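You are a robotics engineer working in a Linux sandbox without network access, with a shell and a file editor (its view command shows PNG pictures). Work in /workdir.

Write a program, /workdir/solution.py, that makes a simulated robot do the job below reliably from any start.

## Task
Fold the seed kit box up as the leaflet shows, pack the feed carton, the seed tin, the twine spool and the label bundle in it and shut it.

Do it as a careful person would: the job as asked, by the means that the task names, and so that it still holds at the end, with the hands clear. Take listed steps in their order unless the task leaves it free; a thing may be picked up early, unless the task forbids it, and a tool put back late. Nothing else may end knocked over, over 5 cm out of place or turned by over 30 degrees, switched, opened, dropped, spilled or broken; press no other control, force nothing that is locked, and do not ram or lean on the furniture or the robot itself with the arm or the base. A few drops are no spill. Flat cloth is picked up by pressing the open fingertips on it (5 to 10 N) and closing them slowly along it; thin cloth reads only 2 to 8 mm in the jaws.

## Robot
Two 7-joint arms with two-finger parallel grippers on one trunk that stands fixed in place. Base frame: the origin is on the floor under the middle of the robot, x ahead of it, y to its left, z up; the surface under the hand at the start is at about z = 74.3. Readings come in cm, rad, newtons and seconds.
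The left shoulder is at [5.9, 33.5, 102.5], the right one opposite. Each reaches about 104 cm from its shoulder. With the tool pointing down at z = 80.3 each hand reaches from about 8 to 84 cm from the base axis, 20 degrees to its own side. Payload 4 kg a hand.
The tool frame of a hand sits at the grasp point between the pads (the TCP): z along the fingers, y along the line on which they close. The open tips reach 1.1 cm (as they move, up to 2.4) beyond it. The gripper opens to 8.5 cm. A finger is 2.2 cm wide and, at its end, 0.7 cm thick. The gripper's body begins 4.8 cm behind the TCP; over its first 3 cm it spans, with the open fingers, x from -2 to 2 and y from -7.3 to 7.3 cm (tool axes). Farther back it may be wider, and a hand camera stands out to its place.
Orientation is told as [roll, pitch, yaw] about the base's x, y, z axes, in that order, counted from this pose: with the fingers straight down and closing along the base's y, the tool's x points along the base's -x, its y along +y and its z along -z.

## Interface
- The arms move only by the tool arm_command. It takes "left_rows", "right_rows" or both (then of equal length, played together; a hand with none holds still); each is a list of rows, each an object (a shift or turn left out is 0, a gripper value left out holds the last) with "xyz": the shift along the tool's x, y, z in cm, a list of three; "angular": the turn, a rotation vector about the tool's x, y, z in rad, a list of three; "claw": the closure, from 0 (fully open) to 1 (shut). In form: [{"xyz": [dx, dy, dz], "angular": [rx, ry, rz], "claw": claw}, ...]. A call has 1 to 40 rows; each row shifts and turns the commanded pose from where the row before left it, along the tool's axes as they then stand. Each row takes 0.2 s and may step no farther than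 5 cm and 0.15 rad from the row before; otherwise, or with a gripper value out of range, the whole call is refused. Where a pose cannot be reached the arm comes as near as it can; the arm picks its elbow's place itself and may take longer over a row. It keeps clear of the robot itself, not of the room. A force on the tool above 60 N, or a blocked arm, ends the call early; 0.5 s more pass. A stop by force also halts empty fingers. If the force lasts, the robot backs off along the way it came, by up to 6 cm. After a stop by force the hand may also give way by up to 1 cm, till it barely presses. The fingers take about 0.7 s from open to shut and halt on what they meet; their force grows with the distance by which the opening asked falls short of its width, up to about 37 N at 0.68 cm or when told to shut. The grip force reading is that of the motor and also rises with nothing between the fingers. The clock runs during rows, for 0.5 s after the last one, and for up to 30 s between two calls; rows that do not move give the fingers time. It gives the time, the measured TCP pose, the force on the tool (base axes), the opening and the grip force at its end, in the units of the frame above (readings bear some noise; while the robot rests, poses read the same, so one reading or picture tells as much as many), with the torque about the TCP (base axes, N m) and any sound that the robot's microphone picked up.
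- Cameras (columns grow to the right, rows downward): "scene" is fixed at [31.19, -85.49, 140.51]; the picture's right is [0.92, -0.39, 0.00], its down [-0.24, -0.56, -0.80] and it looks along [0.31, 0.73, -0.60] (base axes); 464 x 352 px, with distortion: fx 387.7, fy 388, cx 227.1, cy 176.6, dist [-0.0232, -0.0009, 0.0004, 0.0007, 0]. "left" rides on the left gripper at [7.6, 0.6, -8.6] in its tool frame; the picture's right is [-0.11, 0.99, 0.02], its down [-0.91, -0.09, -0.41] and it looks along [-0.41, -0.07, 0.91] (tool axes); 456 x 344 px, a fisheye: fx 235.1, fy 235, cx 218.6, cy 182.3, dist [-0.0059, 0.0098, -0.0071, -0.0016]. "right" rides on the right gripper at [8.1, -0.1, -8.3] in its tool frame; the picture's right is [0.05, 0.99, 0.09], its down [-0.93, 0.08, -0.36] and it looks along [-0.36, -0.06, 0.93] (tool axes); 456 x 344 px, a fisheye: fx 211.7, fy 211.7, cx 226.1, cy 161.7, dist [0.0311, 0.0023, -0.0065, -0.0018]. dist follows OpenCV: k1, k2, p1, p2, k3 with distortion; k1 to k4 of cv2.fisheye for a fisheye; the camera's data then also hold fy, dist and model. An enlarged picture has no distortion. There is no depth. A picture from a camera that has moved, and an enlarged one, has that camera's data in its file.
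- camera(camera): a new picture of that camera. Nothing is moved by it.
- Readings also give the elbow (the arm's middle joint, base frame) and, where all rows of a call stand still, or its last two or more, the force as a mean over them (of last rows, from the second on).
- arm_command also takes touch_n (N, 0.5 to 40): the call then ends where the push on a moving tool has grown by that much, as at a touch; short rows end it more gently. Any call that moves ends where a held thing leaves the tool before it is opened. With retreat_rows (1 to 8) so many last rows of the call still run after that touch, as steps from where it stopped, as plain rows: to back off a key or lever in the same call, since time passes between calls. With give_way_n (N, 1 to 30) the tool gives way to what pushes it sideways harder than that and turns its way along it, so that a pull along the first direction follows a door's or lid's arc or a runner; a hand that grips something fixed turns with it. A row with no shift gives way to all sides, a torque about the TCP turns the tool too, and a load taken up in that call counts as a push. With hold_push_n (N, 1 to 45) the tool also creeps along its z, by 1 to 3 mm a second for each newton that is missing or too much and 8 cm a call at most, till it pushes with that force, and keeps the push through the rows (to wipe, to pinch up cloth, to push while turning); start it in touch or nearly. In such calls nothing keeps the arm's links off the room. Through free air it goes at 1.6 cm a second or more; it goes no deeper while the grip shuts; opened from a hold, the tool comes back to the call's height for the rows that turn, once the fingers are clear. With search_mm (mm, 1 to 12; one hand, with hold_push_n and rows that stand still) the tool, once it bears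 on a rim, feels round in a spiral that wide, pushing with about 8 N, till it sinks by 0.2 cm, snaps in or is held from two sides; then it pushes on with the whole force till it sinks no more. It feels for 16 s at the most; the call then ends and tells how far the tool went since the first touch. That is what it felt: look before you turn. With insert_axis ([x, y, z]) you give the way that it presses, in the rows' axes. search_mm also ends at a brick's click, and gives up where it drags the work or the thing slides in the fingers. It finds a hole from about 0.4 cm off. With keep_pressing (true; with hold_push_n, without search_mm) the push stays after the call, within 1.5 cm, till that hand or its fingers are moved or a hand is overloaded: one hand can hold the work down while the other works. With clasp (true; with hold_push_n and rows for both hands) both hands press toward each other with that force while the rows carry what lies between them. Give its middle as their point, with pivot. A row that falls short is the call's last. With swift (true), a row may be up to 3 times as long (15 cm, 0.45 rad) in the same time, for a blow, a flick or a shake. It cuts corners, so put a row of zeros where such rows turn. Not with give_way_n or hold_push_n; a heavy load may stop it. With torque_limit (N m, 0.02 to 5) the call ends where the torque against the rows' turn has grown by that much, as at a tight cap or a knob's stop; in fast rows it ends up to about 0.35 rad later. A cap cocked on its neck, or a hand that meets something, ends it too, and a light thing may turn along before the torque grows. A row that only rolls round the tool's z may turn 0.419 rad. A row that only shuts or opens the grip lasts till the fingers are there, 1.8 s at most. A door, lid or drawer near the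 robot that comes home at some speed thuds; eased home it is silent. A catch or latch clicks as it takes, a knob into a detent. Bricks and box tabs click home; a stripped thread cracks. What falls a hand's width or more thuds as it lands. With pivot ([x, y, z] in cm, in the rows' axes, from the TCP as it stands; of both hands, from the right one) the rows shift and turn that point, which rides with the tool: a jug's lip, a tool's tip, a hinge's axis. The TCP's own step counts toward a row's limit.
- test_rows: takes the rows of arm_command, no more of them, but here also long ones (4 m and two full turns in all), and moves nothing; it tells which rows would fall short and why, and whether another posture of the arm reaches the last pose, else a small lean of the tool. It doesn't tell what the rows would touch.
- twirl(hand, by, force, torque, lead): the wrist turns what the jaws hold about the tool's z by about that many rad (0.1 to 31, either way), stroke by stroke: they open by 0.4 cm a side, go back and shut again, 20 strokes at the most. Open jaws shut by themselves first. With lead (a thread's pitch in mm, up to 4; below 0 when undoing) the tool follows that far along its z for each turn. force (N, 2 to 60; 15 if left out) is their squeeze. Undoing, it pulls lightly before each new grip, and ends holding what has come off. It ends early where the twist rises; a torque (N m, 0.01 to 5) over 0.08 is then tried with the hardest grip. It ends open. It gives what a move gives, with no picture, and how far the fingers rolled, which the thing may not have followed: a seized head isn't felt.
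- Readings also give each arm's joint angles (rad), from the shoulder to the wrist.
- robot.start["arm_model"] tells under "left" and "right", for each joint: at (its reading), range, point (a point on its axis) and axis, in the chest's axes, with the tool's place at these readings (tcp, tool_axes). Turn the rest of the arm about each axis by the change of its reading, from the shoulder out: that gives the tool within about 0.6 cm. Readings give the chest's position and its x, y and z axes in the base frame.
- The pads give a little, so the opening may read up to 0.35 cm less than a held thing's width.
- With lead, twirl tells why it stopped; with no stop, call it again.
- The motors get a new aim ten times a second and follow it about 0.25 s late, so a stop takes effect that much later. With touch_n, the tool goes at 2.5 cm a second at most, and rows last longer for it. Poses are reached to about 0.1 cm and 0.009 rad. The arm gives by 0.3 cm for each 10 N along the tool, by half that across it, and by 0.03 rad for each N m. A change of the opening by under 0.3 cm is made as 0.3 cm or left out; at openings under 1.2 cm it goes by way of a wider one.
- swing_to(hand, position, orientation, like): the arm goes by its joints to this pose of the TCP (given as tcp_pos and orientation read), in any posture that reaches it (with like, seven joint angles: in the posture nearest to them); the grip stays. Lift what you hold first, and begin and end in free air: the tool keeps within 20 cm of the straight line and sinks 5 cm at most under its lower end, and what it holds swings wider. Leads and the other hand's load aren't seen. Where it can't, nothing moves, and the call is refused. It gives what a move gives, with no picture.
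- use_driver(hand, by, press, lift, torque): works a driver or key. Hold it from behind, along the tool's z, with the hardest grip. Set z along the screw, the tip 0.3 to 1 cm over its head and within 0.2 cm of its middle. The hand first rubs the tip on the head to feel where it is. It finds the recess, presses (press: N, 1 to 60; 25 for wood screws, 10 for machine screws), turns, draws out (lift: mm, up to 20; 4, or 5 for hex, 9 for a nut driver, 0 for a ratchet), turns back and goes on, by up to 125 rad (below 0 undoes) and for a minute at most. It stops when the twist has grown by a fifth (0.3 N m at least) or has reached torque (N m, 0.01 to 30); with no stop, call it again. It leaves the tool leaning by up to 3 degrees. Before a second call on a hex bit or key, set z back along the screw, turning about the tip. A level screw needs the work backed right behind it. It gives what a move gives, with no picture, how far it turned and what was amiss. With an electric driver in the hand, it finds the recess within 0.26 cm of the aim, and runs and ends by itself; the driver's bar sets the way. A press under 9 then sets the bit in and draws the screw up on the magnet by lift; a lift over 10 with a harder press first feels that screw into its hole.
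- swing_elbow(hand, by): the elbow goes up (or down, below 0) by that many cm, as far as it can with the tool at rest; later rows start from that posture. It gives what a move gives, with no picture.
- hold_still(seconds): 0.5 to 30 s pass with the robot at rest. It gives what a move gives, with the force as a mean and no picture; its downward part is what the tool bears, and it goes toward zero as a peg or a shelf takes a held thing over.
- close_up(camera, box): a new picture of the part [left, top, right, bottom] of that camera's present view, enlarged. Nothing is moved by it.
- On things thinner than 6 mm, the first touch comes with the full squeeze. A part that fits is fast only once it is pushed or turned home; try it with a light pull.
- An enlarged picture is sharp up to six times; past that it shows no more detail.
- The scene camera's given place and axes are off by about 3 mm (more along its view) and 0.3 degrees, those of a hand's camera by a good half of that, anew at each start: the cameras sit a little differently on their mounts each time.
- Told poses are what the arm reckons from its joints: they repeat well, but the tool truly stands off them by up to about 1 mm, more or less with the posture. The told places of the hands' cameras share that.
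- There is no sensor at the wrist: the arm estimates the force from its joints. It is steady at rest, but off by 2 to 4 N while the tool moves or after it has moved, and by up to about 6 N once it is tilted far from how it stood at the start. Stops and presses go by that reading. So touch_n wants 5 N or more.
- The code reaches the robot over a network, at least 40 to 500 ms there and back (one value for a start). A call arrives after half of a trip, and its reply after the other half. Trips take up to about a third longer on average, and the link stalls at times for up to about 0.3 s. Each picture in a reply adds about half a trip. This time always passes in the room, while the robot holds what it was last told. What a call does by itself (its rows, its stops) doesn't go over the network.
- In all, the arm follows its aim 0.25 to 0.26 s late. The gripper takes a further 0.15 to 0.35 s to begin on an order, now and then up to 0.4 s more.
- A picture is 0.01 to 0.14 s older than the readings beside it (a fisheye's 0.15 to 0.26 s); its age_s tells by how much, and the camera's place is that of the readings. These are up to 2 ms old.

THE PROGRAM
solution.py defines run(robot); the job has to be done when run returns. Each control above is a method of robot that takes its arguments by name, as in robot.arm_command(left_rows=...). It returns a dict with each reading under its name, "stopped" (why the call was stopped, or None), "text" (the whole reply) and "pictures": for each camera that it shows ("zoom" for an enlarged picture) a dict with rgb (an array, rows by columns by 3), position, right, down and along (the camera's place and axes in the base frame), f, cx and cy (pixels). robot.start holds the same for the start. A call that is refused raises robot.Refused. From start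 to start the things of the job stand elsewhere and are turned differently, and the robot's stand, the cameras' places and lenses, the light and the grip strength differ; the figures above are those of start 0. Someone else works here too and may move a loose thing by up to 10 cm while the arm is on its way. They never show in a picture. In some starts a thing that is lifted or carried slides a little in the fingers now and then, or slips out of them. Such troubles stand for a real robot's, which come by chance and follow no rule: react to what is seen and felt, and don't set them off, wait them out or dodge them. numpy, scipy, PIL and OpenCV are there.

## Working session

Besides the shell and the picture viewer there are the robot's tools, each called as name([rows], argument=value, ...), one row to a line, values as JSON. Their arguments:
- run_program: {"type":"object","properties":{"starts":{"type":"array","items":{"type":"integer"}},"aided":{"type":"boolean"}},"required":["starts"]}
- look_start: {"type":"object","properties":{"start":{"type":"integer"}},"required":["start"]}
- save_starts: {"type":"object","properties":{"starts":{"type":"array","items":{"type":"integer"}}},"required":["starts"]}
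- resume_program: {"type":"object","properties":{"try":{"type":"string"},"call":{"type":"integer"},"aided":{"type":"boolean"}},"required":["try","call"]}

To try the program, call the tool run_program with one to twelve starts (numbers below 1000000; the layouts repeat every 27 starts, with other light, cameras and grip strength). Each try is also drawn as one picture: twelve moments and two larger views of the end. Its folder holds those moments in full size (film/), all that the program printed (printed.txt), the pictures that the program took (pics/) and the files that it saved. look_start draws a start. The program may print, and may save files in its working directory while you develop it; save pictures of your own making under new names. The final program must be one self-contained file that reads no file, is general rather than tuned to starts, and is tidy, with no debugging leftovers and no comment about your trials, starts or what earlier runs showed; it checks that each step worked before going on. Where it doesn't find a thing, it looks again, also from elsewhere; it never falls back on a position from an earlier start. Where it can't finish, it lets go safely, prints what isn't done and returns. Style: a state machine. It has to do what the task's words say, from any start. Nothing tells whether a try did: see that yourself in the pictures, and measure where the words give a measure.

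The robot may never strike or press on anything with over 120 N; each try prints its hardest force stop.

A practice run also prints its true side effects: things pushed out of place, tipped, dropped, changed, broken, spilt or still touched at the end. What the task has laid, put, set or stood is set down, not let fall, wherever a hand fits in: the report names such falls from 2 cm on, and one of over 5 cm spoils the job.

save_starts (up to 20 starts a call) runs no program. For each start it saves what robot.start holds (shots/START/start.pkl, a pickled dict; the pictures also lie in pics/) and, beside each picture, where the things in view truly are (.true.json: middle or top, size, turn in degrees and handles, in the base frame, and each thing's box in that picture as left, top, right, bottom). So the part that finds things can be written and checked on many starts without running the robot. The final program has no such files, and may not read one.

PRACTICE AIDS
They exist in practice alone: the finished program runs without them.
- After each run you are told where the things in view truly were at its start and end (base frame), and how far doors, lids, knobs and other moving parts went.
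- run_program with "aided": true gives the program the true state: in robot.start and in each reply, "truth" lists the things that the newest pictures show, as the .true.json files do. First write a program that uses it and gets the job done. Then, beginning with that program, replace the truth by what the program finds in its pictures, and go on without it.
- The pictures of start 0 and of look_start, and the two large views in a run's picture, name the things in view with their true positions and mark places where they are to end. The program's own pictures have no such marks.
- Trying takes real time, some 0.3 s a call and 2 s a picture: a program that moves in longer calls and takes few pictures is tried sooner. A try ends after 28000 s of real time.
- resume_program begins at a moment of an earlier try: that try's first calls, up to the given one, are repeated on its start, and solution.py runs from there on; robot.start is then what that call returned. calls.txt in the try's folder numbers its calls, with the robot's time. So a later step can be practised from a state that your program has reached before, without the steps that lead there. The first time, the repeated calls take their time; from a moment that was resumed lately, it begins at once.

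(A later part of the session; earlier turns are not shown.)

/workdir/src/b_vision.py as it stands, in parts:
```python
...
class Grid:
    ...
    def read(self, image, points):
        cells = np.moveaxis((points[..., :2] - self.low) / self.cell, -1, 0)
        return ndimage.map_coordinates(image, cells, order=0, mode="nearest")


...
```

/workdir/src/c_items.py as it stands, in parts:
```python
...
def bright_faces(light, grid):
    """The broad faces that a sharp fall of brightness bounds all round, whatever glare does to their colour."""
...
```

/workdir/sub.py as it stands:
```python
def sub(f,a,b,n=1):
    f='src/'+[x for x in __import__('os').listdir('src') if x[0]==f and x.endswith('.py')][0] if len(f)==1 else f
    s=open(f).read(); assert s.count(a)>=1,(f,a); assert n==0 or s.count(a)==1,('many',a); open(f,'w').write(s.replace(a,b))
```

View /workdir/v/m.png

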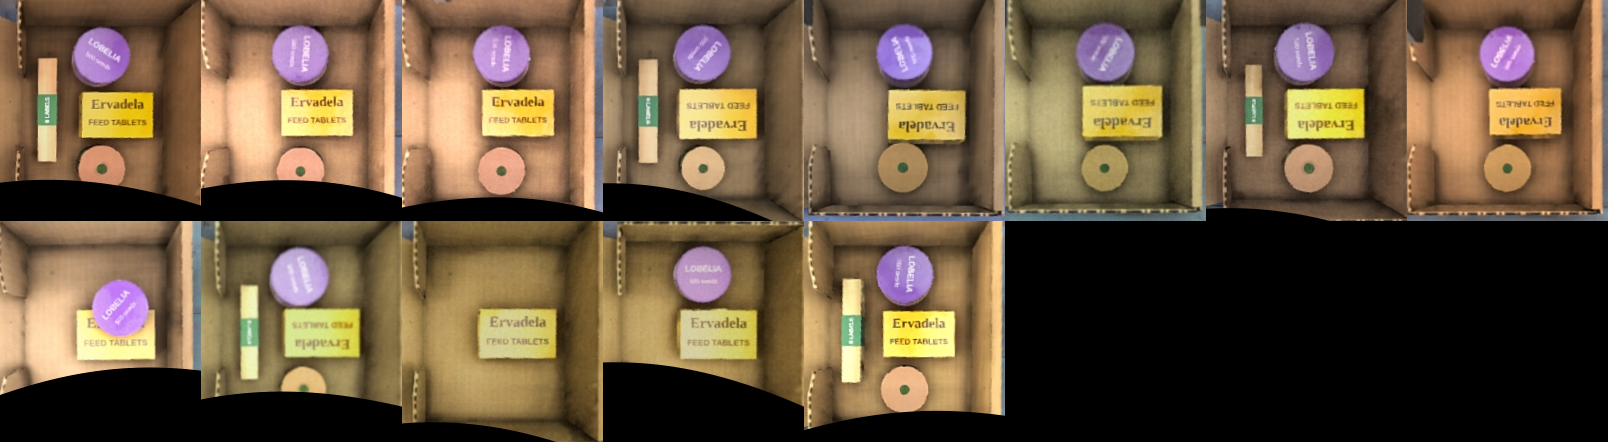

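```bash
cd /workdir && cat > e.py <<'E'
from sub import sub
sub('c','''    mask = {"feed carton": pale | ((warm > 0.6) & (green > 0.06) | bright_faces(light, grid)) & blends,''','''    yellow = (warm > 0.6) & (green > 0.06) | bright_faces(light + green, grid)
    mask = {"feed carton": pale | yellow & blends,''')
E
python3 e.py; time python3 t21.py; python3 t15.py | grep -A5 '^feed'; python3 t9.py | grep -i carton; python3 t17.py | grep -v 052_start35 | head -12; python3 t13.py | tail -12
```

```text
051_start11 267 [ 0.38  1.34 52.13  6.72 10.14  0.  ]
051_start3 304 [ 0.35  0.58 30.97  6.86  8.67  0.  ]
055_start35 340 [ 0.33  1.51 63.56  6.34  9.79  0.  ]
072_start2987 277 [2.  0.  0.  5.  7.5 0. ]
072_start2987 303 [ 0.45  4.11 16.72  7.06  9.37  0.  ]
332
[0.01 0.12 0.21 0.35 2.  ]
[0.   0.16 0.3  0.68 4.11]
[ 0.    0.73  2.7  15.58 63.56]
[4.32 5.22 5.61 6.27 7.06]
[ 7.07  7.86  8.41  8.88 10.14]
feed carton 104
[[ 0.01  0.    4.65  1.01  0.27 -0.05  0.48 -0.01  0.12]
 [ 0.03  0.06  4.83  2.    2.   -0.01  0.89  0.02  0.18]
 [ 0.07  0.14  5.14  2.    2.    0.01  2.36  0.36  0.37]
 [ 0.12  0.3   5.45  2.    2.    0.01  3.42  0.64  0.54]
 [ 2.    0.42  5.69  2.    2.    0.03  4.62  1.36  0.58]]
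none 051_start3 246 feed carton False False 0
056_start32 296 feed carton False False [ 0.93 80.91 -0.06  0.43]
056_start32 305 feed carton False False [ 0.98 20.32  1.4   0.34]
056_start32 307 feed carton True False [13.38 49.11 -0.19  0.27]
056_start32 324 feed carton False False [ 0.97 10.97  1.42  0.37]
none 056_start32 326 feed carton True False 59
072_start115 295 feed carton True True [ 0.5  24.27  0.21  0.13]
072_start115 341 feed carton True True [ 1.08 31.04  0.35  0.23]
none 072_start2987 277 feed carton False True 0
('feed carton', 'box') 67 mean [0.14 0.65 0.35 0.06] max [0.36 2.8  0.62 0.14] minw 0.03
('feed carton', 'hov') 62 mean [0.16 2.32 0.2  0.09] max [ 0.98 80.91  1.42  0.43] minw -0.06
('feed carton', 'low') 52 mean [0.48 2.5  0.12 0.17] max [13.38 49.11  0.51  0.32] minw -0.19
070_start28 6 feed carton False 0.18 0.4 [30.31  6.85 -0.  ]
063_start127 6 label bundle False 0.18 0.4 [-41.08  12.07   0.  ]
052_start45 5 feed carton False 0.03 0.43 [-31.    4.1  -0. ]
052_start43 5 feed carton False 0.2 0.37 [25.75  2.2   0.  ]
051_start6 5 feed carton False 0.26 0.41 [31.58  3.97 -0.  ]
('feed carton', False) 37 true [0.12 0.21 0.3 ] false [0.37 0.45]
('feed carton', True) 9 true [0.11 0.22 0.24] false [0.29 0.29]
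('label bundle', False) 47 true [0.11 0.17 0.23] false [0.16 0.21]
('seed tin', False) 38 true [0.12 0.2  0.26] false [0.71 2.  ]
('seed tin', True) 9 true [0.21 0.25 0.26] false [2. 2.]
('twine spool', False) 38 true [0.08 0.14 0.17] false [0.52 0.55]
344_left [(np.float64(0.2), array([ 2.59, -7.35]))]
false 060_start8 41 feed carton True [50.31 13.87 73.85] 0.4
false 066_start2987 30 feed carton True [ 64.95 -20.38  73.98] 0.43
false 072_start2987 32 feed carton True [ 64.93 -20.36  73.99] 0.43
('feed carton', np.False_) 60 none 1 mean [0.12 0.54 0.14 0.06] max [0.36 1.56 0.29 0.14] minw -0.0
('feed carton', np.True_) 45 none 0 mean [0.21 0.44 0.07 0.15] max [0.51 1.34 0.23 0.3 ] minw -0.07
('label bundle', np.False_) 82 none 0 mean [0.1  1.1  0.13 0.09] max [0.27 5.97 0.35 0.17] minw 0.05
('label bundle', np.True_) 64 none 0 mean [0.16 1.49 0.13 0.2 ] max [ 2.36 12.53  0.25  0.29] minw 0.05
('seed tin', np.False_) 50 none 0 mean [0.11 0.   0.16 0.08] max [0.24 0.   0.28 0.42] minw -0.0
('seed tin', np.True_) 36 none 0 mean [0.22 0.   0.06 0.11] max [0.45 0.   0.26 0.2 ] minw -0.16
('twine spool', np.False_) 70 none 1 mean [0.09 0.   0.23 0.12] max [0.24 0.   0.55 0.33] minw -0.15
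('twine spool', np.True_) 53 none 0 mean [0.15 0.   0.23 0.13] max [1.15 0.   0.55 0.36] minw -0.15
8 1380
real	0m40.399s
user	0m37.801s
sys	0m2.372s
```

```bash
cd /workdir && ls && ls bak && wc -l src/*.py && grep -n "bright_faces" -A14 src/*.py | head -80
```

```text
bak
bt.sh
build.py
core.py
d.sh
dev_collect.py
dry.py
e.py
e2.py
e3.py
e4.py
e5.py
e6.py
e7.py
e8.py
elb.py
exp.py
fk.py
fs.sh
g.py
hook.py
ik.py
kin.py
lay.py
lib.py
mont.py
p.sh
pics
pk.py
probe.py
rect.py
runs
shots
solution.py
src
start0
steps.py
steps_043.py
sub.py
t.py
t1.py
t10.py
t11.py
t12.py
t13.py
t14.py
t15.py
t16.py
t17.py
t18.py
t19.py
t2.py
t20.py
t21.py
t3.py
t4.py
t5.py
t6.py
t7.py
t8.py
t9.py
top.py
tv.py
ul.py
un.py
v
vv.py
048
049
052
058
059
061
064
071
  136 src/a_model.py
  235 src/b_vision.py
  106 src/c_items.py
  154 src/d_arms.py
  108 src/e_poses.py
  329 src/f_job.py
  385 src/g_states.py
 1453 total
src/c_items.py:29:def bright_faces(light, grid):
src/c_items.py-30-    """The broad faces that a sharp fall of brightness bounds all round, whatever glare does to their colour."""
src/c_items.py-31-    light = np.nan_to_num(light, nan=-0.5)
src/c_items.py-32-    rims = np.uint8(light - cv2.GaussianBlur(light, (0, 0), 0.2 / grid.cell) > 0.015)
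src/c_items.py-33-    outlines = cv2.findContours(rims, cv2.RETR_LIST, cv2.CHAIN_APPROX_SIMPLE)[0]
src/c_items.py-34-    faces = np.zeros_like(rims)
src/c_items.py-35-    for outline in outlines:
src/c_items.py-36-        if 25 < cv2.contourArea(outline) * grid.cell ** 2 < 50:
src/c_items.py-37-            cv2.fillPoly(faces, [outline], 1)
src/c_items.py-38-    return faces > 0
src/c_items.py-39-
src/c_items.py-40-
src/c_items.py-41-def patches(mask, grid):
src/c_items.py-42-    """The solid parts of a mask that are neither specks nor larger than any of the things."""
src/c_items.py-43-    disc = cv2.getStructuringElement(cv2.MORPH_ELLIPSE, (int(0.5 / grid.cell) | 1,) * 2)
--
src/c_items.py:63:    yellow = (warm > 0.6) & (green > 0.06) | bright_faces(light + green, grid)
src/c_items.py-64-    mask = {"feed carton": pale | yellow & blends,
src/c_items.py-65-            "seed tin": purple,
src/c_items.py-66-            "twine spool": pale & (green < 0.2) | twine,
src/c_items.py-67-            "label bundle": leafy | (warm > 0.45) & ~blends}[name]
src/c_items.py-68-    ground = np.where(blends, (green < 0.12) & ~purple, like_table(warm, green, light))
src/c_items.py-69-    for patch in patches(mask, grid):
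src/c_items.py-70-        points = grid.points[patch]
src/c_items.py-71-        spreads, ways = np.linalg.eigh(np.cov(points[:, :2].T))
src/c_items.py-72-        size = np.sqrt(spreads[::-1] * (16 if kind.is_round and not on_edge else 12))
src/c_items.py-73-        in_card = on_card[patch].mean() > 0.8
src/c_items.py-74-        partial = (in_card or vivid_only) and name in GREEN_PARTS and not on_edge
src/c_items.py-75-        size /= GREEN_PARTS[name] if partial else 1
src/c_items.py-76-        misfit = np.hypot(np.log(size[0] / length), (size[1] - width) / 5)
src/c_items.py-77-        if misfit < 0.6:
```

```bash
cd /workdir && cat build.py && diff -r bak/071/src src
```

```text
# usage: build.py [final] | [until=STATE] [RUN CALL]
import sys,glob,pickle,base64
src=''.join(open(f).read() for f in sorted(glob.glob('src/*.py')))
a=[x for x in sys.argv[1:] if '=' not in x];kw=dict(x.split('=') for x in sys.argv[1:] if '=' in x)
if a!=['final']:
    st,first,n0='','survey',0
    if a:
        d=pickle.load(open(f'runs/{a[0]}/states.pkl','rb'))[int(a[1])];st=base64.b64encode(pickle.dumps(d)).decode();first=d['name'];n0=int(a[1])
    src+=f"\nSTATE={st!r};FIRST={kw.get('first',first)!r};N0={n0};PRE={kw.get('pre','')!r};UNTIL={kw.get('until')!r};DROPS=[{kw.get('drops','')}]\n"+open('hook.py').read()
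open('solution.py','w').write(src);compile(src,'s','exec')
diff -r bak/071/src/c_items.py src/c_items.py
12c12
< GREEN_PARTS = {"twine spool": (0.22, 0.22), "label bundle": (0.3, 1)}
---
> GREEN_PARTS = {"twine spool": (0.2, 0.2), "label bundle": (0.3, 1)}
23a24,40
> def spots(tone, grid):
>     """The small spots that have more of this tone than what lies round them."""
>     return ndimage.white_tophat(np.nan_to_num(tone), size=round(1.6 / grid.cell)) > 0.11
> 
> 
> def bright_faces(light, grid):
>     """The broad faces that a sharp fall of brightness bounds all round, whatever glare does to their colour."""
>     light = np.nan_to_num(light, nan=-0.5)
>     rims = np.uint8(light - cv2.GaussianBlur(light, (0, 0), 0.2 / grid.cell) > 0.015)
>     outlines = cv2.findContours(rims, cv2.RETR_LIST, cv2.CHAIN_APPROX_SIMPLE)[0]
>     faces = np.zeros_like(rims)
>     for outline in outlines:
>         if 25 < cv2.contourArea(outline) * grid.cell ** 2 < 50:
>             cv2.fillPoly(faces, [outline], 1)
>     return faces > 0
> 
> 
42c59
<     leafy = (green > 0.09) & ((warm < 0.7) | (name == "twine spool"))
---
>     leafy, purple = (green > 0.09) & (warm < 0.7), (green < -0.14) & (warm < 0.7)
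44,46c61,66
<     mask = {"feed carton": pale | (warm > 0.6) & (green > 0.06) & blends,
<             "seed tin": green < -0.14,
<             "twine spool": pale & (green < 0.2) | leafy & (blends | on_edge),
---
>     hub = spots(green, grid) & spots(-light, grid) & spots(-warm, grid) & blends
>     twine = (green > 0.09) & (warm < 1.35) & (light < 0) if on_edge else hub
>     yellow = (warm > 0.6) & (green > 0.06) | bright_faces(light + green, grid)
>     mask = {"feed carton": pale | yellow & blends,
>             "seed tin": purple,
>             "twine spool": pale & (green < 0.2) | twine,
48c68
<     ground = np.where(blends, np.abs(green) < 0.1, like_table(warm, green, light))
---
>     ground = np.where(blends, (green < 0.12) & ~purple, like_table(warm, green, light))
diff -r bak/071/src/f_job.py src/f_job.py
219a220,230
>     def close_look(self, name, hand, foot):
>         """Sights a thing from just above it; against card, where glare can hide it, if need be also from aside."""
>         views = []
>         for aside in (0, 6, -6) if self.in_box(foot) else (0,):
>             self.arms.move({hand: [Pose(foot + (-6, aside * self.box.mirror, 12), upright(0))]}, rest=2)
>             views.append(self.view(hand))
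>             seen = find_item(name, views, self.box, foot)
>             if seen and seen.misfit < 0.18 and np.linalg.norm(seen.foot - foot) < 0.7:
>                 break
>         return seen
> 
229,232c240,242
<             above = Pose(foot + (-6, 0, 12), upright(0), WIDE)
<             self.arms.move({hand: [above.shifted(10 * Z), above],
<                             other: [Pose((44, 32 * SIDES[other], self.table.z + 24), upright(0))]}, rest=2)
<             seen = self.items[name] = find_item(name, [self.view(hand)], self.box, foot)
---
>             self.arms.move({hand: [Pose(foot + (-6, 0, 22), upright(0), WIDE)],
>                             other: [Pose((44, 32 * SIDES[other], self.table.z + 24), upright(0))]})
>             seen = self.items[name] = self.close_look(name, hand, foot)
```

```bash
cd /workdir && python3 - <<'E'
p='src/c_items.py';s=open(p).read()
s=s.replace('''def bright_faces(light, grid):''','''def bright_faces(brightness, grid):''')
s=s.replace('''    light = np.nan_to_num(light, nan=-0.5)
    rims = np.uint8(light - cv2.GaussianBlur(light, (0, 0), 0.2 / grid.cell) > 0.015)''','''    brightness = np.nan_to_num(brightness, nan=-0.5)
    rims = np.uint8(brightness - cv2.GaussianBlur(brightness, (0, 0), 0.2 / grid.cell) > 0.015)''')
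open(p,'w').write(s)
E
python3 build.py final && awk 'length>120' solution.py | wc -l && cat src/a_model.py src/b_vision.py src/c_items.py
```

```text
0
"""Folds the seed kit box as its leaflet shows, packs it and shuts it.

Lengths are in cm and angles in degrees.  The box frame has its origin on the table under the
middle of the base: u points to the roll-over front wall, v to the robot's side and z up.
"""
import re
from collections import Counter, namedtuple
from contextlib import suppress
from enum import Enum

import cv2
import numpy as np
from scipy import ndimage
from scipy.optimize import least_squares
from scipy.spatial.transform import Rotation

U, V, Z = np.eye(3)
HANDS = ("left", "right")
TABLE_HEIGHT = 74                     # roughly; the survey measures it


def sin(angle):
    return np.sin(np.radians(angle))


def cos(angle):
    return np.cos(np.radians(angle))


def wrap(angle):
    return (angle + 180) % 360 - 180


def bearing(vector):
    return np.degrees(np.arctan2(vector[1], vector[0]))


def spin(axis, angle):
    return Rotation.from_rotvec(np.radians(angle) * axis).as_matrix()


def ray(angle):
    """The direction that rises from +u by this angle."""
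    return cos(angle) * U + sin(angle) * Z


class Setback(Exception):
    """A step did not work out."""


class Slip(Setback):
    """A thing has left the fingers."""


# ---------------------------------------------------------------------------- the box

HALF = 0.135                          # half the card's thickness
BASE_U, BASE_V = 8.16, 9.65           # the creases round the base
EAR_U, WING_V = 7.83, 9.21            # the creases of the ears and of the wings
WALL, WALL_TOP, LID = 5.3, 0.69, 15.28
RIM = WALL + 2 * HALF


def band(u0, u1, v0, v1):
    return [(u0, -v0), (u1, -v1), (u1, v1), (u0, v0)]


def die_line():
    """For each panel: its parent, the way it points when flat, its crease and its outline."""
    panels = {
        "base": (None, U, 0, band(-BASE_U, BASE_U, BASE_V, BASE_V)),
        "front": ("base", U, BASE_U, band(BASE_U, 13.46, 9.7, 9.7)),
        "top": ("front", U, 13.46, band(13.46, 14.15, 9.4, 9.4)),
        "inner": ("top", U, 14.15, band(14.15, 19.2, 9.35, 9.05)),
        "back": ("base", -U, BASE_U, band(-BASE_U, -13.47, 9.7, 9.7)),
        "lid": ("back", -U, 13.47, band(-13.47, -28.75, WING_V, WING_V)),
        "flap": ("lid", -U, 28.75, band(-28.75, -33.2, 8.75, 7.55)),
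    }
    side = np.array([(-EAR_U, BASE_V), (EAR_U, BASE_V), (EAR_U, 14.97), (-EAR_U, 14.97)])
    ear = np.array([(EAR_U, 9.95), (13.75, 9.95), (13.75, 13.8), (11.8, 14.8), (EAR_U, 14.8)])
    wing = np.array([(14.1, WING_V), (14.25, 10), (14.9, 11), (16.1, 12.1), (17.5, 12.95),
                     (19, 13.7), (26.3, 13.7), (28.05, WING_V)])
    for s in (-1, 1):
        panels["side", s] = ("base", s * V, BASE_V, side * (1, s))
        panels["front ear", s] = (("side", s), U, EAR_U, ear * (1, s))
        panels["back ear", s] = (("side", s), -U, EAR_U, ear * (-1, s))
        panels["wing", s] = ("lid", s * V, WING_V, wing * (-1, s))
    return panels


PANELS = die_line()


class Box:
    """Where the box is and how far its creases are folded."""

    def __init__(self, origin, heading, folds):
        self.origin, self.heading, self.folds = np.array(origin, float), heading, folds
        self.mirror = 1 if sin(heading) > 0 else -1
        self.axes = spin(Z, heading) * (1, self.mirror, 1)

    def moved(self, x, y, heading):
        return Box((x, y, self.origin[2]), heading, self.folds)

    def to_base(self, points):
        return self.origin + np.asarray(points, float) @ self.axes.T

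    def from_base(self, points):
        return (points - self.origin) @ self.axes

    def place(self, pose):
        """A pose of the box frame in the base frame."""
        return pose._replace(tip=None if pose.tip is None else self.to_base(pose.tip),
                             axes=None if pose.axes is None else self.axes @ pose.axes * (1, self.mirror, 1))

    def folded(self, changes):
        return Box(self.origin, self.heading, {**self.folds, **changes})

    def gap_to(self, other):
        """The farthest that a corner of the base lies from its place in the other box."""
        corners = np.pad(PANELS["base"][3], ((0, 0), (0, 1)))
        return np.linalg.norm(self.to_base(corners) - other.to_base(corners), axis=1).max()

    def slabs(self):
        """The corners of both faces of each panel, in the box frame."""
        frames, slabs = {None: (np.eye(3), np.zeros(3))}, {}
        for name, (parent, way, crease, outline) in PANELS.items():
            turn = spin(np.cross(way, Z), self.folds.get(name, 0))
            pivot = crease * way + HALF * Z
            axes, shift = frames[parent]
            axes, shift = frames[name] = axes @ turn, shift + axes @ (pivot - turn @ pivot)
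            faces = np.array([[(u, v, z) for u, v in outline] for z in (0, 2 * HALF)])
            slabs[name] = faces @ axes.T + shift
        return slabs


# ---------------------------------------------------------------------------- seeing

class Grid:
    """A level raster in the base frame; rows run along x and columns along y."""

    def __init__(self, middle, reach, cell):
        self.z, self.cell = middle[2], cell
        self.low = np.asarray(middle[:2]) - reach
        ticks = [self.low[i] + np.arange(0, 2 * reach[i] + cell / 2, cell) for i in (0, 1)]
        x, y = np.meshgrid(*ticks, indexing="ij")
        self.points = np.dstack([x, y, np.full_like(x, self.z)])

    def fill(self, shapes):
        """The cells inside the convex hull of any of these sets of points."""
        mask = np.zeros(self.points.shape[:2], np.uint8)
        for points in shapes:
            cells = (points[..., :2].reshape(-1, 2) - self.low) / self.cell
            hull = cv2.convexHull(np.round(cells[:, ::-1] * 16).astype(np.int32))
            cv2.fillConvexPoly(mask, hull, 1, shift=4)
        return mask > 0

    def distance(self, mask):
        """How far each cell is from the mask."""
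        free = (~mask).astype(np.uint8)
        return cv2.distanceTransform(free, cv2.DIST_L2, 5) * self.cell

    def read(self, image, points):
        cells = np.moveaxis((points[..., :2] - self.low) / self.cell, -1, 0)
        return ndimage.map_coordinates(image, cells, order=0, mode="nearest")


def table_grid(z, cell):
    return Grid((58, 0, z), (42, 72), cell)


class View:
    """A picture from a hand's fisheye camera, with the hand's own fingers left out."""

    def __init__(self, hand, picture, pose, mount, tones):
        self.hand, self.picture, self.pose, self.tones = hand, picture, pose, tones
        self.remount(mount)
        red, green, blue = np.moveaxis(np.log(picture["rgb"].astype(np.float32) + 6), -1, 0)
        fading = np.interp(picture["rgb"][..., 1], (160, 255), (1, 0.6)).astype(np.float32)   # of highlights
        self.colours = np.dstack([(red - blue) / fading, green - (red + blue) / 2, green])
        hidden = np.zeros(red.shape, np.uint8)
        pad = pose.gap / 2
        parts = [(1.3, (pad - 0.2, pad + 1.5), (-4.9, 0.2)), (2.1, (pad - 0.2, pad + 4), (-6.4, -3.9)),
                 (2.3, (0, 7.6), (-9.4, -6.4))]
        for side in (-1, 1):
            for half, ys, zs in parts:
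                corners = np.array([(x, side * y, z) for x in (-half, half) for y in ys for z in zs])
                pixels = self.project(pose.tip + corners @ pose.axes.T)[0]
                cv2.fillConvexPoly(hidden, cv2.convexHull(pixels.astype(np.int32)), 1)
        self.colours[hidden > 0] = np.nan

    def remount(self, mount):
        """Corrects the camera's told place by a shift and a turn in the tool's axes."""
        turn = Rotation.from_rotvec(self.pose.axes @ mount[3:], degrees=True)
        self.eye = self.picture["position"] + self.pose.axes @ mount[:3]
        self.frame = turn.apply([self.picture[key] for key in ("right", "down", "along")])

    def project(self, points):
        """Pixels of points in the base frame, and their angles off the optical axis in rad."""
        cam = self.picture
        x, y, z = ((points - self.eye) @ axis for axis in self.frame)
        radius = np.hypot(x, y) + 1e-9
        angle = np.arctan2(radius, z)
        scale = angle * np.polyval([*cam["dist"][::-1], 1], angle ** 2) / radius
        return np.stack([cam["f"] * x * scale + cam["cx"], cam["fy"] * y * scale + cam["cy"]], -1) - 0.5, angle

    def raw(self, points):
        """Warmth, greenness and brightness at an array of points; nan where they are unseen."""
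        pixels, angle = self.project(points)
        pixels[angle > 0.98] = -9
        return cv2.remap(self.colours, pixels.astype(np.float32), None, cv2.INTER_LINEAR,
                         borderValue=(np.nan,) * 3)

    def sample(self, points):
        """As raw, but warmth runs from 0 on the table to 1 on the card, and neither is green."""
        table, card = self.tones
        warm, green, light = np.moveaxis(self.raw(points) - table, -1, 0)
        warm = warm / (card[0] - table[0])
        return warm, green - np.clip(warm, 0, 1) * (card[1] - table[1]), light

    def cast(self, points, z):
        """Where the lines of sight through these points meet the level z."""
        drop = np.maximum(self.eye[2] - points[..., 2:], 1)
        return self.eye + (points - self.eye) * (self.eye[2] - z) / drop

    def silhouette(self, box, grid):
        return grid.fill(self.cast(box.to_base(slab), grid.z) for slab in box.slabs().values())


def learn_tones(views, box=None):
    """The colours of table and card as one camera sees them; with no box, the two commonest ones."""
    grid = Grid((56, 0, box.origin[2] if box else TABLE_HEIGHT), (20, 40), 0.5)
    colours = np.array([view.raw(grid.points) for view in views])
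    cold, warm = np.nanpercentile(colours[..., 0], [8, 92])
    third = (warm - cold) / 3
    table, card = colours[..., 0] < cold + third, colours[..., 0] > warm - third
    if box:
        card = np.array([view.silhouette(box, grid) for view in views])
    tones = np.median(colours[table], axis=0), np.nanmedian(colours[card], axis=0)
    for view in views:
        view.tones = tones
    return tones


def card_evidence(view, grid):
    """1 where the view shows card, -1 where it shows something else and 0 where it shows nothing."""
    return np.nan_to_num(np.clip(5 * (view.sample(grid.points)[0] - 0.77), -1, 1))


def likeliest(views, boxes):
    """The one of these boxes whose outline holds the most card and the least else."""
    grid = Grid(boxes[0].origin, (45, 45), 0.2)
    cards = [card_evidence(view, grid) for view in views]
    return max(boxes, key=lambda box: sum(card[view.silhouette(box, grid)].sum()
                                          for view, card in zip(views, cards)))


def search_box(views, guess, headings, reach):
    """The rough place within reach of the guess where the box's outline suits the pictures best."""
    inner = Grid(guess.origin, (39, 39), 0.5)
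    outer = Grid(guess.origin, (39 + reach, 39 + reach), 0.5)
    cards = [card_evidence(view, outer) for view in views]
    best, found = -np.inf, guess
    for heading in headings:
        box = guess.moved(*guess.origin[:2], heading)
        score = 0
        for view, card in zip(views, cards):
            mask = view.silhouette(box, inner)
            pattern = 2.0 * mask - (inner.distance(mask) < 3)
            score = score + cv2.matchTemplate(np.float32(card), np.float32(pattern), cv2.TM_CCORR)
        if score.max() > best:
            shift = np.array(np.unravel_index(score.argmax(), score.shape)) * outer.cell - reach
            best, found = score.max(), box.moved(*(box.origin[:2] + shift), heading)
    return found


def outline_points(view, box, skip):
    """Points of the box that lie on its outline in this view, and the outward normals there."""
    grid = Grid(box.origin, (50, 50), 0.25)
    clear = grid.distance(view.silhouette(box, grid))
    points, normals = [np.zeros((0, 3))], [np.zeros((0, 3))]
    for name, slab in box.slabs().items():
        if name in skip:
            continue
        seen = view.cast(box.to_base(slab), grid.z)
        for i in range(slab.shape[1]):
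            along = seen[1, i] - seen[1, i - 1]
            count = int(np.linalg.norm(along) / 0.7)
            if count == 0:
                continue
            share = (np.arange(count)[:, None] + 0.5) / count
            for normal in np.outer((-1, 1), np.cross(along, Z)) / np.linalg.norm(along):
                face = slab[np.argmax(seen[:, i] @ normal)]
                edge = face[i - 1] + share * (face[i] - face[i - 1])
                free = grid.read(clear, view.cast(box.to_base(edge), grid.z) + 1.2 * normal) > 0.9
                points.append(edge[free])
                normals.append(np.tile(normal, (free.sum(), 1)))
    return np.concatenate(points), np.concatenate(normals)


def match_outline(view, box, skip, span):
    """Outline points, their normals, where the picture shows them, and how many were in view."""
    points, normals = outline_points(view, box, skip)
    offsets = np.arange(-span - 0.3, span + 0.31, 0.05)
    lines = view.cast(box.to_base(points), box.origin[2])[:, None] + offsets[:, None] * normals[:, None]
    warm = view.sample(lines)[0]
    visible = np.isfinite(warm).all(axis=1)
    warm = np.clip(np.nan_to_num(warm), 0, 1.1)
    fall = -ndimage.gaussian_filter1d(warm, 3, axis=1, order=1)
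    rows, at = np.arange(len(points)), fall[:, 6:-6].argmax(axis=1) + 6
    inside, outside = warm[rows, at - 6], warm[rows, at + 6]
    good = visible & (inside > 0.65) & (inside - outside > 0.25)
    return points[good], normals[good], lines[rows, at][good], visible.sum()


def fit_box(views, box, skip=(), free_height=False):
    """Fits the outline to the pictures; gives the box and the share of the outline that agrees."""
    def placed(x):
        return Box((x[0], x[1], x[3] if free_height else box.origin[2]), x[2], box.folds)

    def misses(x):
        trial = placed(x)
        return np.concatenate([
            ((view.cast(trial.to_base(points), box.origin[2]) - seen) * normals).sum(axis=1)
            for view, (points, normals, seen, _) in zip(views, matches)])

    for span in (1.5, 1.0, 0.6, 0.6):
        matches = [match_outline(view, box, skip, span) for view in views]
        if sum(len(match[0]) for match in matches) < 20:
            return box, 0.0
        fit = least_squares(misses, [*box.origin[:2], box.heading, box.origin[2]],
                            loss="cauchy", f_scale=span / 4)
        box = placed(fit.x)
    return box, (np.abs(fit.fun) < 0.35).sum() / sum(match[3] for match in matches)


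def find_table_edge(views, box):
    """The table's near edge as the line x = edge[0] * y + edge[1]."""
    grid = Grid((38, 0, box.origin[2]), (20, 50), 0.2)
    steps = 0
    for view in views:
        warm = np.clip(view.sample(grid.points)[0], -0.1, 0.6)
        warm[grid.distance(view.silhouette(box, grid)) < 1] = np.nan
        for width in (1.5, 6):
            steps = steps - width * np.nan_to_num(ndimage.gaussian_filter1d(warm, width, 0, 1, truncate=2))
    ys, xs = grid.points[0, :, 1], np.arange(22, 54, 0.1)
    slopes = np.arange(-0.2, 0.2, 0.004)
    scores = [grid.read(steps, np.dstack(np.broadcast_arrays(xs[:, None] + slope * ys, ys))).sum(axis=1)
              for slope in slopes]
    i, j = np.unravel_index(np.argmax(scores), np.shape(scores))
    return np.array([slopes[i], xs[j]])


def calibrate(views, box):
    """How each camera sits off its told place, such that all views agree on the flat blank."""
    def misses(x):
        trial = box.moved(*x[:3])
        gaps = [x[3:] / 0.2 * 0.25]
        for view, (points, normals, seen, _), (eye, frame) in zip(views, matches, told):
            view.remount(x[3:].reshape(2, 6)[HANDS.index(view.hand)])
            seen = view.cast(view.eye + (seen - eye) @ frame.T @ view.frame, box.origin[2])
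            gaps.append(((view.cast(trial.to_base(points), box.origin[2]) - seen) * normals).sum(axis=1))
        return np.concatenate(gaps)

    matches = [match_outline(view, fit_box([view], box)[0], (), 0.6) for view in views]
    told = [(view.eye, view.frame) for view in views]
    x = least_squares(misses, [*box.origin[:2], box.heading, *np.zeros(12)], loss="cauchy", f_scale=0.2).x
    misses(x)
    return dict(zip(HANDS, x[3:].reshape(2, 6)))


# ---------------------------------------------------------------------------- the things to pack

# A thing's usual size, the room it needs round its middle, its place in the box and the jaws' line there.
Kind = namedtuple("Kind", "size is_round radius place jaws")
KINDS = {
    "feed carton": Kind((7.5, 4.7, 2.0), False, 4.7, (1.7, -0.35), V),
    "seed tin": Kind((5.4, 5.4, 1.9), True, 2.9, (0.0, 5.55), U),
    "twine spool": Kind((4.65, 4.65, 2.05), True, 2.5, (0.0, -5.85), U),
    "label bundle": Kind((10.1, 1.85, 1.7), False, 5.5, (-5.4, 0.0), U),
}
# Against card only the green part of these things stands out: its share of their length and width.
GREEN_PARTS = {"twine spool": (0.2, 0.2), "label bundle": (0.3, 1)}
Sighting = namedtuple("Sighting", "misfit foot across length width on_edge")


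def tones_on(view, grid):
    return [cv2.GaussianBlur(tone, (0, 0), max(0.1 / grid.cell, 0.6)) for tone in view.sample(grid.points)]


def like_table(warm, green, light):
    return (np.abs(warm) < 0.33) & (np.abs(green) < 0.1) & (np.abs(light + 0.1) < 0.45)


def spots(tone, grid):
    """The small spots that have more of this tone than what lies round them."""
    return ndimage.white_tophat(np.nan_to_num(tone), size=round(1.6 / grid.cell)) > 0.11


def bright_faces(brightness, grid):
    """The broad faces that a sharp fall of brightness bounds all round, whatever glare does to their colour."""
    brightness = np.nan_to_num(brightness, nan=-0.5)
    rims = np.uint8(brightness - cv2.GaussianBlur(brightness, (0, 0), 0.2 / grid.cell) > 0.015)
    outlines = cv2.findContours(rims, cv2.RETR_LIST, cv2.CHAIN_APPROX_SIMPLE)[0]
    faces = np.zeros_like(rims)
    for outline in outlines:
        if 25 < cv2.contourArea(outline) * grid.cell ** 2 < 50:
            cv2.fillPoly(faces, [outline], 1)
    return faces > 0


def patches(mask, grid):
    """The solid parts of a mask that are neither specks nor larger than any of the things."""
    disc = cv2.getStructuringElement(cv2.MORPH_ELLIPSE, (int(0.5 / grid.cell) | 1,) * 2)
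    mask = cv2.morphologyEx(np.uint8(ndimage.binary_closing(mask, iterations=2)), cv2.MORPH_OPEN, disc)
    labels = ndimage.label(ndimage.binary_fill_holes(mask))[0]
    return (labels == label for label, count in enumerate(np.bincount(labels.ravel()))
            if label and 0.3 < count * grid.cell ** 2 < 70)


def sightings(name, view, box, near, on_edge=False, vivid_only=False):
    """Each patch of a thing's colour at the level of its top, and how ill it suits."""
    kind = KINDS[name]
    length, width, height = np.take(kind.size, (0, 2, 1) if on_edge else (0, 1, 2))
    level = box.origin[2] + height
    grid = table_grid(level, 0.2) if near is None else Grid((*near[:2], level), (16, 16), 0.08)
    warm, green, light = tones_on(view, grid)
    on_card = grid.distance(view.silhouette(box, grid)) < 0.5
    blends = on_card | vivid_only
    leafy, purple = (green > 0.09) & (warm < 0.7), (green < -0.14) & (warm < 0.7)
    pale = (warm > 0.65) & (light > -0.45) & ~blends
    hub = spots(green, grid) & spots(-light, grid) & spots(-warm, grid) & blends
    twine = (green > 0.09) & (warm < 1.35) & (light < 0) if on_edge else hub
    yellow = (warm > 0.6) & (green > 0.06) | bright_faces(light + green, grid)
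    mask = {"feed carton": pale | yellow & blends,
            "seed tin": purple,
            "twine spool": pale & (green < 0.2) | twine,
            "label bundle": leafy | (warm > 0.45) & ~blends}[name]
    ground = np.where(blends, (green < 0.12) & ~purple, like_table(warm, green, light))
    for patch in patches(mask, grid):
        points = grid.points[patch]
        spreads, ways = np.linalg.eigh(np.cov(points[:, :2].T))
        size = np.sqrt(spreads[::-1] * (16 if kind.is_round and not on_edge else 12))
        in_card = on_card[patch].mean() > 0.8
        partial = (in_card or vivid_only) and name in GREEN_PARTS and not on_edge
        size /= GREEN_PARTS[name] if partial else 1
        misfit = np.hypot(np.log(size[0] / length), (size[1] - width) / 5)
        if misfit < 0.6:
            away = grid.distance(patch)
            clutter = 1 - ground[(away > 0.6) & (away < 1.8)].mean()
            misfit = 0.7 * misfit + 0.3 * clutter if in_card else misfit + clutter
            misfit += name == "label bundle" and leafy[patch].mean() < 0.1
            misfit += name == "feed carton" and np.nanmean(green[patch]) < -0.02
            yield Sighting(misfit, points.mean(axis=0) - height * Z, bearing(ways[:, 0]),
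                           *((length, width + 0.2) if partial else size), on_edge)


def find_item(name, views, box, near=None, maybe_on_edge=True):
    """The best sighting of a thing in these views, anywhere or near a point; None if there is none."""
    manners = [{}]
    if maybe_on_edge:
        manners.append({"on_edge": True})
    if near is not None:
        manners.append({"vivid_only": True})      # its pale parts may merge with the floor or a neighbour
    for manner in manners:
        found = [seen for view in views for seen in sightings(name, view, box, near, **manner) if seen.misfit < 0.45]
        if found:
            return min(found, key=lambda seen: seen.misfit)
    return None


def bare_table(views, grid):
    """The cells that some view shows to be bare table."""
    bare = np.any([like_table(*tones_on(view, grid)) for view in views], axis=0)
    return ndimage.binary_closing(ndimage.binary_opening(bare, iterations=2), iterations=3)
```

```bash
cd /workdir && cat src/d_arms.py src/e_poses.py
```

```text
# ---------------------------------------------------------------------------- moving

TIP, WIDE = 2.4, 8.5                  # how far the shut fingers reach beyond the TCP; full opening
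FOREHAND, REACH = 33.4, 72.0          # from the fingertips to the wrist; from there to the shoulder
DOWN = np.diag([-1.0, 1.0, -1.0])
SIDES = {"left": 1, "right": -1}


class Pose(namedtuple("Pose", "tip axes gap", defaults=(None, None, None))):
    """Where the shut fingertips would be, the tool's axes and the opening; None leaves one as it is."""

    def opened(self, gap):
        return self._replace(gap=gap)

    def shifted(self, by):
        return self._replace(tip=np.add(self.tip, by))

    def backed(self, by):
        return self.shifted(-by * self.axes[:, 2])

    def turned(self, axis, angle, pivot):
        turn = spin(axis, angle)
        return Pose(pivot + turn @ np.subtract(self.tip, pivot), turn @ self.axes, self.gap)


def tool(yaw, lean_u=0, lean_v=0):
    """Fingers down, the camera toward +v at yaw 0, the wrist leaning toward +u and toward +v."""
    return spin(U, -lean_v) @ spin(V, lean_u) @ spin(Z, yaw - 90) @ DOWN


def upright(camera):
    """Fingers down in the base frame, with the camera at this bearing from them."""
    return spin(Z, camera + 180) @ DOWN


def corner_drop(axes):
    """How far the lowest corner of the shut fingertips lies below their middle."""
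    return 1.05 * abs(axes[2, 0]) + 0.4 * abs(axes[2, 1])


def shortening(gap):
    """How far the fingertips draw back as they open."""
    return 5.69 - np.sqrt(5.715 ** 2 - (gap / 2 - 0.49) ** 2)


def row_between(old, new):
    row = {"xyz": ((new.backed(TIP).tip - old.backed(TIP).tip) @ old.axes).tolist(),
           "angular": Rotation.from_matrix(old.axes.T @ new.axes).as_rotvec().tolist()}
    return row if new.gap is None else {**row, "claw": float(np.clip(1 - new.gap / WIDE, 0, 1))}


class Arms:
    """Takes the hands through poses in the base frame."""

    def __init__(self, robot):
        self.robot, self.reply, self.clicks = robot, robot.start, 0
        chest = np.array(robot.start["chest position"])
        self.shoulders = {hand: chest + (5.9, 33.5 * side, 0) for hand, side in SIDES.items()}
        self.aims = {hand: self.measured(hand) for hand in HANDS}

    def measured(self, hand):
        axes = Rotation.from_euler("xyz", self.reply[hand + "_orientation"]).as_matrix() @ DOWN
        return Pose(self.reply[hand + "_tcp_pos"] + TIP * axes[:, 2], axes, self.reply[hand + "_grip_width"])

    def within_reach(self, hand, pose):
        """The pose, leant toward the shoulder as far as the arm's length calls for."""
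        axis = np.cross(Z, self.shoulders[hand] - pose.tip)
        for lean in range(40):
            leant = pose.turned(axis / np.linalg.norm(axis), lean, pose.tip)
            if np.linalg.norm(leant.backed(FOREHAND).tip - self.shoulders[hand]) < REACH:
                break
        return leant

    def plan(self, paths, step, turn):
        """Cuts the hands' paths side by side into steps of at most this shift and turn."""
        steps = {hand: [self.aims[hand]] for hand in paths}
        for leg in range(max(map(len, paths.values()))):
            legs, count = {}, 1
            for hand, path in paths.items():
                start, goal = steps[hand][-1], path[leg] if leg < len(path) else Pose()
                goal = self.within_reach(hand, Pose(start.tip if goal.tip is None else np.asarray(goal.tip),
                                                    start.axes if goal.axes is None else goal.axes, goal.gap))
                shift = goal.tip - start.tip
                twist = Rotation.from_matrix(start.axes.T @ goal.axes).as_rotvec(degrees=True)
                legs[hand] = start, shift, twist, goal.gap
                count = max(count, np.linalg.norm(shift) / step, np.linalg.norm(twist) / turn)
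            for hand, (start, shift, twist, gap) in legs.items():
                for share in np.linspace(0, 1, int(np.ceil(count)) + 1)[1:]:
                    change = Rotation.from_rotvec(share * twist, degrees=True).as_matrix()
                    steps[hand].append(Pose(start.tip + share * shift, start.axes @ change, gap))
        return steps

    def move(self, paths, step=3.0, turn=7.5, rest=0, touch=None, loaded=None):
        """Runs the paths and rests some rows; gives False where the touch asked for ended them."""
        steps = {hand: poses + [poses[-1].opened(None)] * rest
                 for hand, poses in self.plan(paths, step, turn).items()}
        options = {"touch_n": touch} if touch else {}
        for first in range(0, max(map(len, steps.values())) - 1, 40):
            rows = {hand + "_rows": list(map(row_between, poses[first:], poses[first + 1:first + 41]))
                    for hand, poses in steps.items()}
            self.reply = self.robot.arm_command(**rows, **options)
            text, stopped = self.reply["text"], self.reply["stopped"]
            self.clicks += sum(line.count("click") for line in text.splitlines() if line.startswith("heard"))
            short = "out of reach" in text or "short by" in text
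            if not short and not stopped:
                continue
            before, self.aims = self.aims, {hand: self.measured(hand) for hand in HANDS}
            if short:
                raise Setback("an arm fell short")
            if "left the tool" not in stopped:
                if touch:
                    return False
                raise Setback(stopped)
            if loaded:
                self.wait(1)
                if not self.grips(loaded):
                    raise Slip("the thing has slipped out of the fingers")
            # What has merely lost touch with a pad for a moment is no reason to stop.
            row = first + int(re.search(r"\d+|$", stopped).group() or 1)
            remainder = {hand: steps[hand][row:] if hand in steps else [before[hand].opened(None)]
                         for hand in HANDS}
            return self.move(remainder, step, turn, 0, touch, loaded)
        self.aims = {**self.aims, **{hand: poses[-1].opened(None) for hand, poses in steps.items()}}
        return True

    def wait(self, seconds):
        self.reply = self.robot.hold_still(seconds=seconds)

    def grips(self, hand):
        return self.reply[hand + "_grasp_force"] > 6

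    def flipped(self, hand):
        """Whether a wrist has gone over backward."""
        return self.reply[hand + "_joint angles"][5] < 0

    def reset(self, hand, splay=0):
        """Swings an arm into its usual posture high above the table, the elbow this far outward."""
        x, y, z = self.aims[hand].tip
        if z < 93:
            self.move({hand: [Pose((x, y, 98))]})
        self.reply = self.robot.swing_to(hand=hand, position=[40, 26 * SIDES[hand], 104], orientation=[0, 0, np.pi],
                                         like=np.radians([11 - splay, 11, -splay, 97, 0, 69, -10]).tolist())
        self.aims = {hand: self.measured(hand) for hand in HANDS}

    def splay_elbows(self):
        """Keeps the arms off the mast and off each other in the moves that follow."""
        for hand in HANDS:
            self.reset(hand, 40)

    def raise_elbows(self):
        for hand in HANDS:
            self.reply = self.robot.swing_elbow(hand=hand, by=40)


# ---------------------------------------------------------------------------- poses in the box frame

FAR, NEAR = -1, 1
ON_FRONT_WALL = Pose((7.82, 0, 2.6), tool(180))
REAR_CREASE, FRONT_CREASE = -BASE_U * U, (BASE_U + HALF) * U


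def resting(u, v, z, axes):
    """Shut fingertips with their lowest corner at the level z."""
    return Pose((u, v, z + corner_drop(axes)), axes, 0)


def by_edge(point, axes, way):
    """Shut fingertips with their narrow edge that faces this way at the point."""
    return Pose(point - 1.05 * axes[:, 0] * np.sign(axes[:, 0] @ way), axes, 0)


def by_finger(point, axes, gap, way):
    """Open jaws with the tip of the finger that lies this way at the point."""
    return Pose(point - gap / 2 * axes[:, 1] * np.sign(axes[:, 1] @ way), axes, gap).backed(-shortening(gap))


def facing(wrist, jaws, camera):
    """The tool's axes from the way to the wrist, the jaws' line and roughly the camera's side."""
    x = np.cross(wrist, jaws)
    x *= np.sign(x @ camera) / np.linalg.norm(x)
    return np.column_stack([x, np.cross(x, wrist), -wrist])


def biting(edge, axes, gap, depth):
    """Slanted jaws astride a raised edge, which lies nearer to the lower finger."""
    lower = -axes[:, 1] * np.sign(axes[2, 1])
    inward = np.cross(lower, U) * np.sign(lower[1])
    return Pose(edge + depth * inward - 1.1 * lower, axes, gap)


def on_side(side, angle, u, lean, yaw, grip, lift=0.4):
    """Pinching a side wall that stands at this angle, grip cm from its crease."""
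    return Pose((u, side * (BASE_V + grip * cos(angle)), lift + grip * sin(angle)),
                tool(yaw, lean, side * (90 - angle)))


def on_ear(end, side, angle, grip):
    """Pinching an ear of a side that leans out a little; end is 1 at the front and -1 at the back."""
    crease = np.array([end * EAR_U, side * BASE_V, 0.2])
    pose = Pose(crease + (end * grip, 0, 2.7), tool(180 + 90 * end * side))
    return pose.turned(Z, -end * side * angle, crease).turned(U, -6 * side, crease)


def inner_wall_point(front, top, inner, along):
    """A point on the outer face of the inner wall while the three front creases have these angles."""
    total = front + top + inner
    return (BASE_U * U + HALF * Z + WALL * ray(front) + WALL_TOP * ray(front + top)
            + along * ray(total) + HALF * ray(total - 90))


def rolling_path(bent):
    """How a fingertip raises the front wall, straight or already bent, and rolls the inner wall over the ears."""
    if bent:
        path = []
        raising = ((0, 48, 21, 2.4), (25, 48, 21, 1.8), (45, 50, 21, 1.2), (68, 52, 21, 1), (91, 54, 21, 1.2),
                   (93, 54, 21, 3))
        rolling = ((88, 66, 21),)
    else:
        path = [by_edge((u, 0, z), tool(270, 28), -U) for u, z in ((16.2, 4.6), (14.2, 6.7), (12.4, 8), (10.3, 8.9))]
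        raising = (86, 6, 6, 3.4), (91, 16, 12, 4.0), (91, 30, 12, 4.5)
        rolling = (91, 48, 12), (86, 55, 12), (86, 70, 12), (86, 80, 16)
    for *folds, along in raising:
        outward = ray(sum(folds) - 90)
        path.append(Pose(inner_wall_point(*folds, along) + 1.05 * abs(sin(sum(folds) - 140)) * outward,
                         tool(270, 40)))
    # Only friction keeps the wall under the fingertip, so the inner wall must not get steep.
    for folds in (*rolling, (88, 82, 30), (89, 84, 45), (90, 84, 54)):
        pose = by_edge(inner_wall_point(*folds, 3.7), tool(270, np.interp(sum(folds), (150, 240), (40, 5))), U)
        path.append(pose.turned(U, np.interp(sum(folds), (150, 220), (0, 15)), pose.tip))
    return [pose.shifted(-3 * V) for pose in path]


def lid_point(back, lid, along):
    return REAR_CREASE + HALF * Z + WALL * ray(180 - back) + along * ray(180 - back - lid)


def on_lid(back, lid, along, lean, clear=0):
    """Shut fingertips against the outside of the lid, or this far clear of it."""
    axes, outward = tool(90, -lean), ray(270 - back - lid)
    return Pose(lid_point(back, lid, along) + (HALF + clear + 1.05 * abs(outward @ axes[:, 0])) * outward, axes, 0)


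def on_wing(side, angle, back):
    """Pinching a wing from the lid's free end."""
    along, out = ray(180 - back), side * cos(angle) * V + sin(angle) * ray(90 - back)
    return Pose(lid_point(back, 0, 11.8) + side * WING_V * V + 3.4 * out,
                facing(cos(60) * out + sin(60) * along, np.cross(along, out), -side * out))


def on_flap(angle, back):
    """Pinching the flap of the open lid."""
    out = ray(180 - back - angle)
    return Pose(lid_point(back, 0, LID) + 2 * V + 2.4 * out,
                facing(cos(24) * out + sin(24) * V, np.cross(V, out), -V))


def astride_flap(lid, flap, clear=0):
    """Half-open jaws over the lid's front corner, one fingertip against the flap."""
    point = lid_point(89, lid, LID) + 2.7 * ray(91 - lid - flap) + (HALF + clear) * ray(181 - lid - flap)
    return by_finger(point, tool(180, 25), 4.8, U)
```

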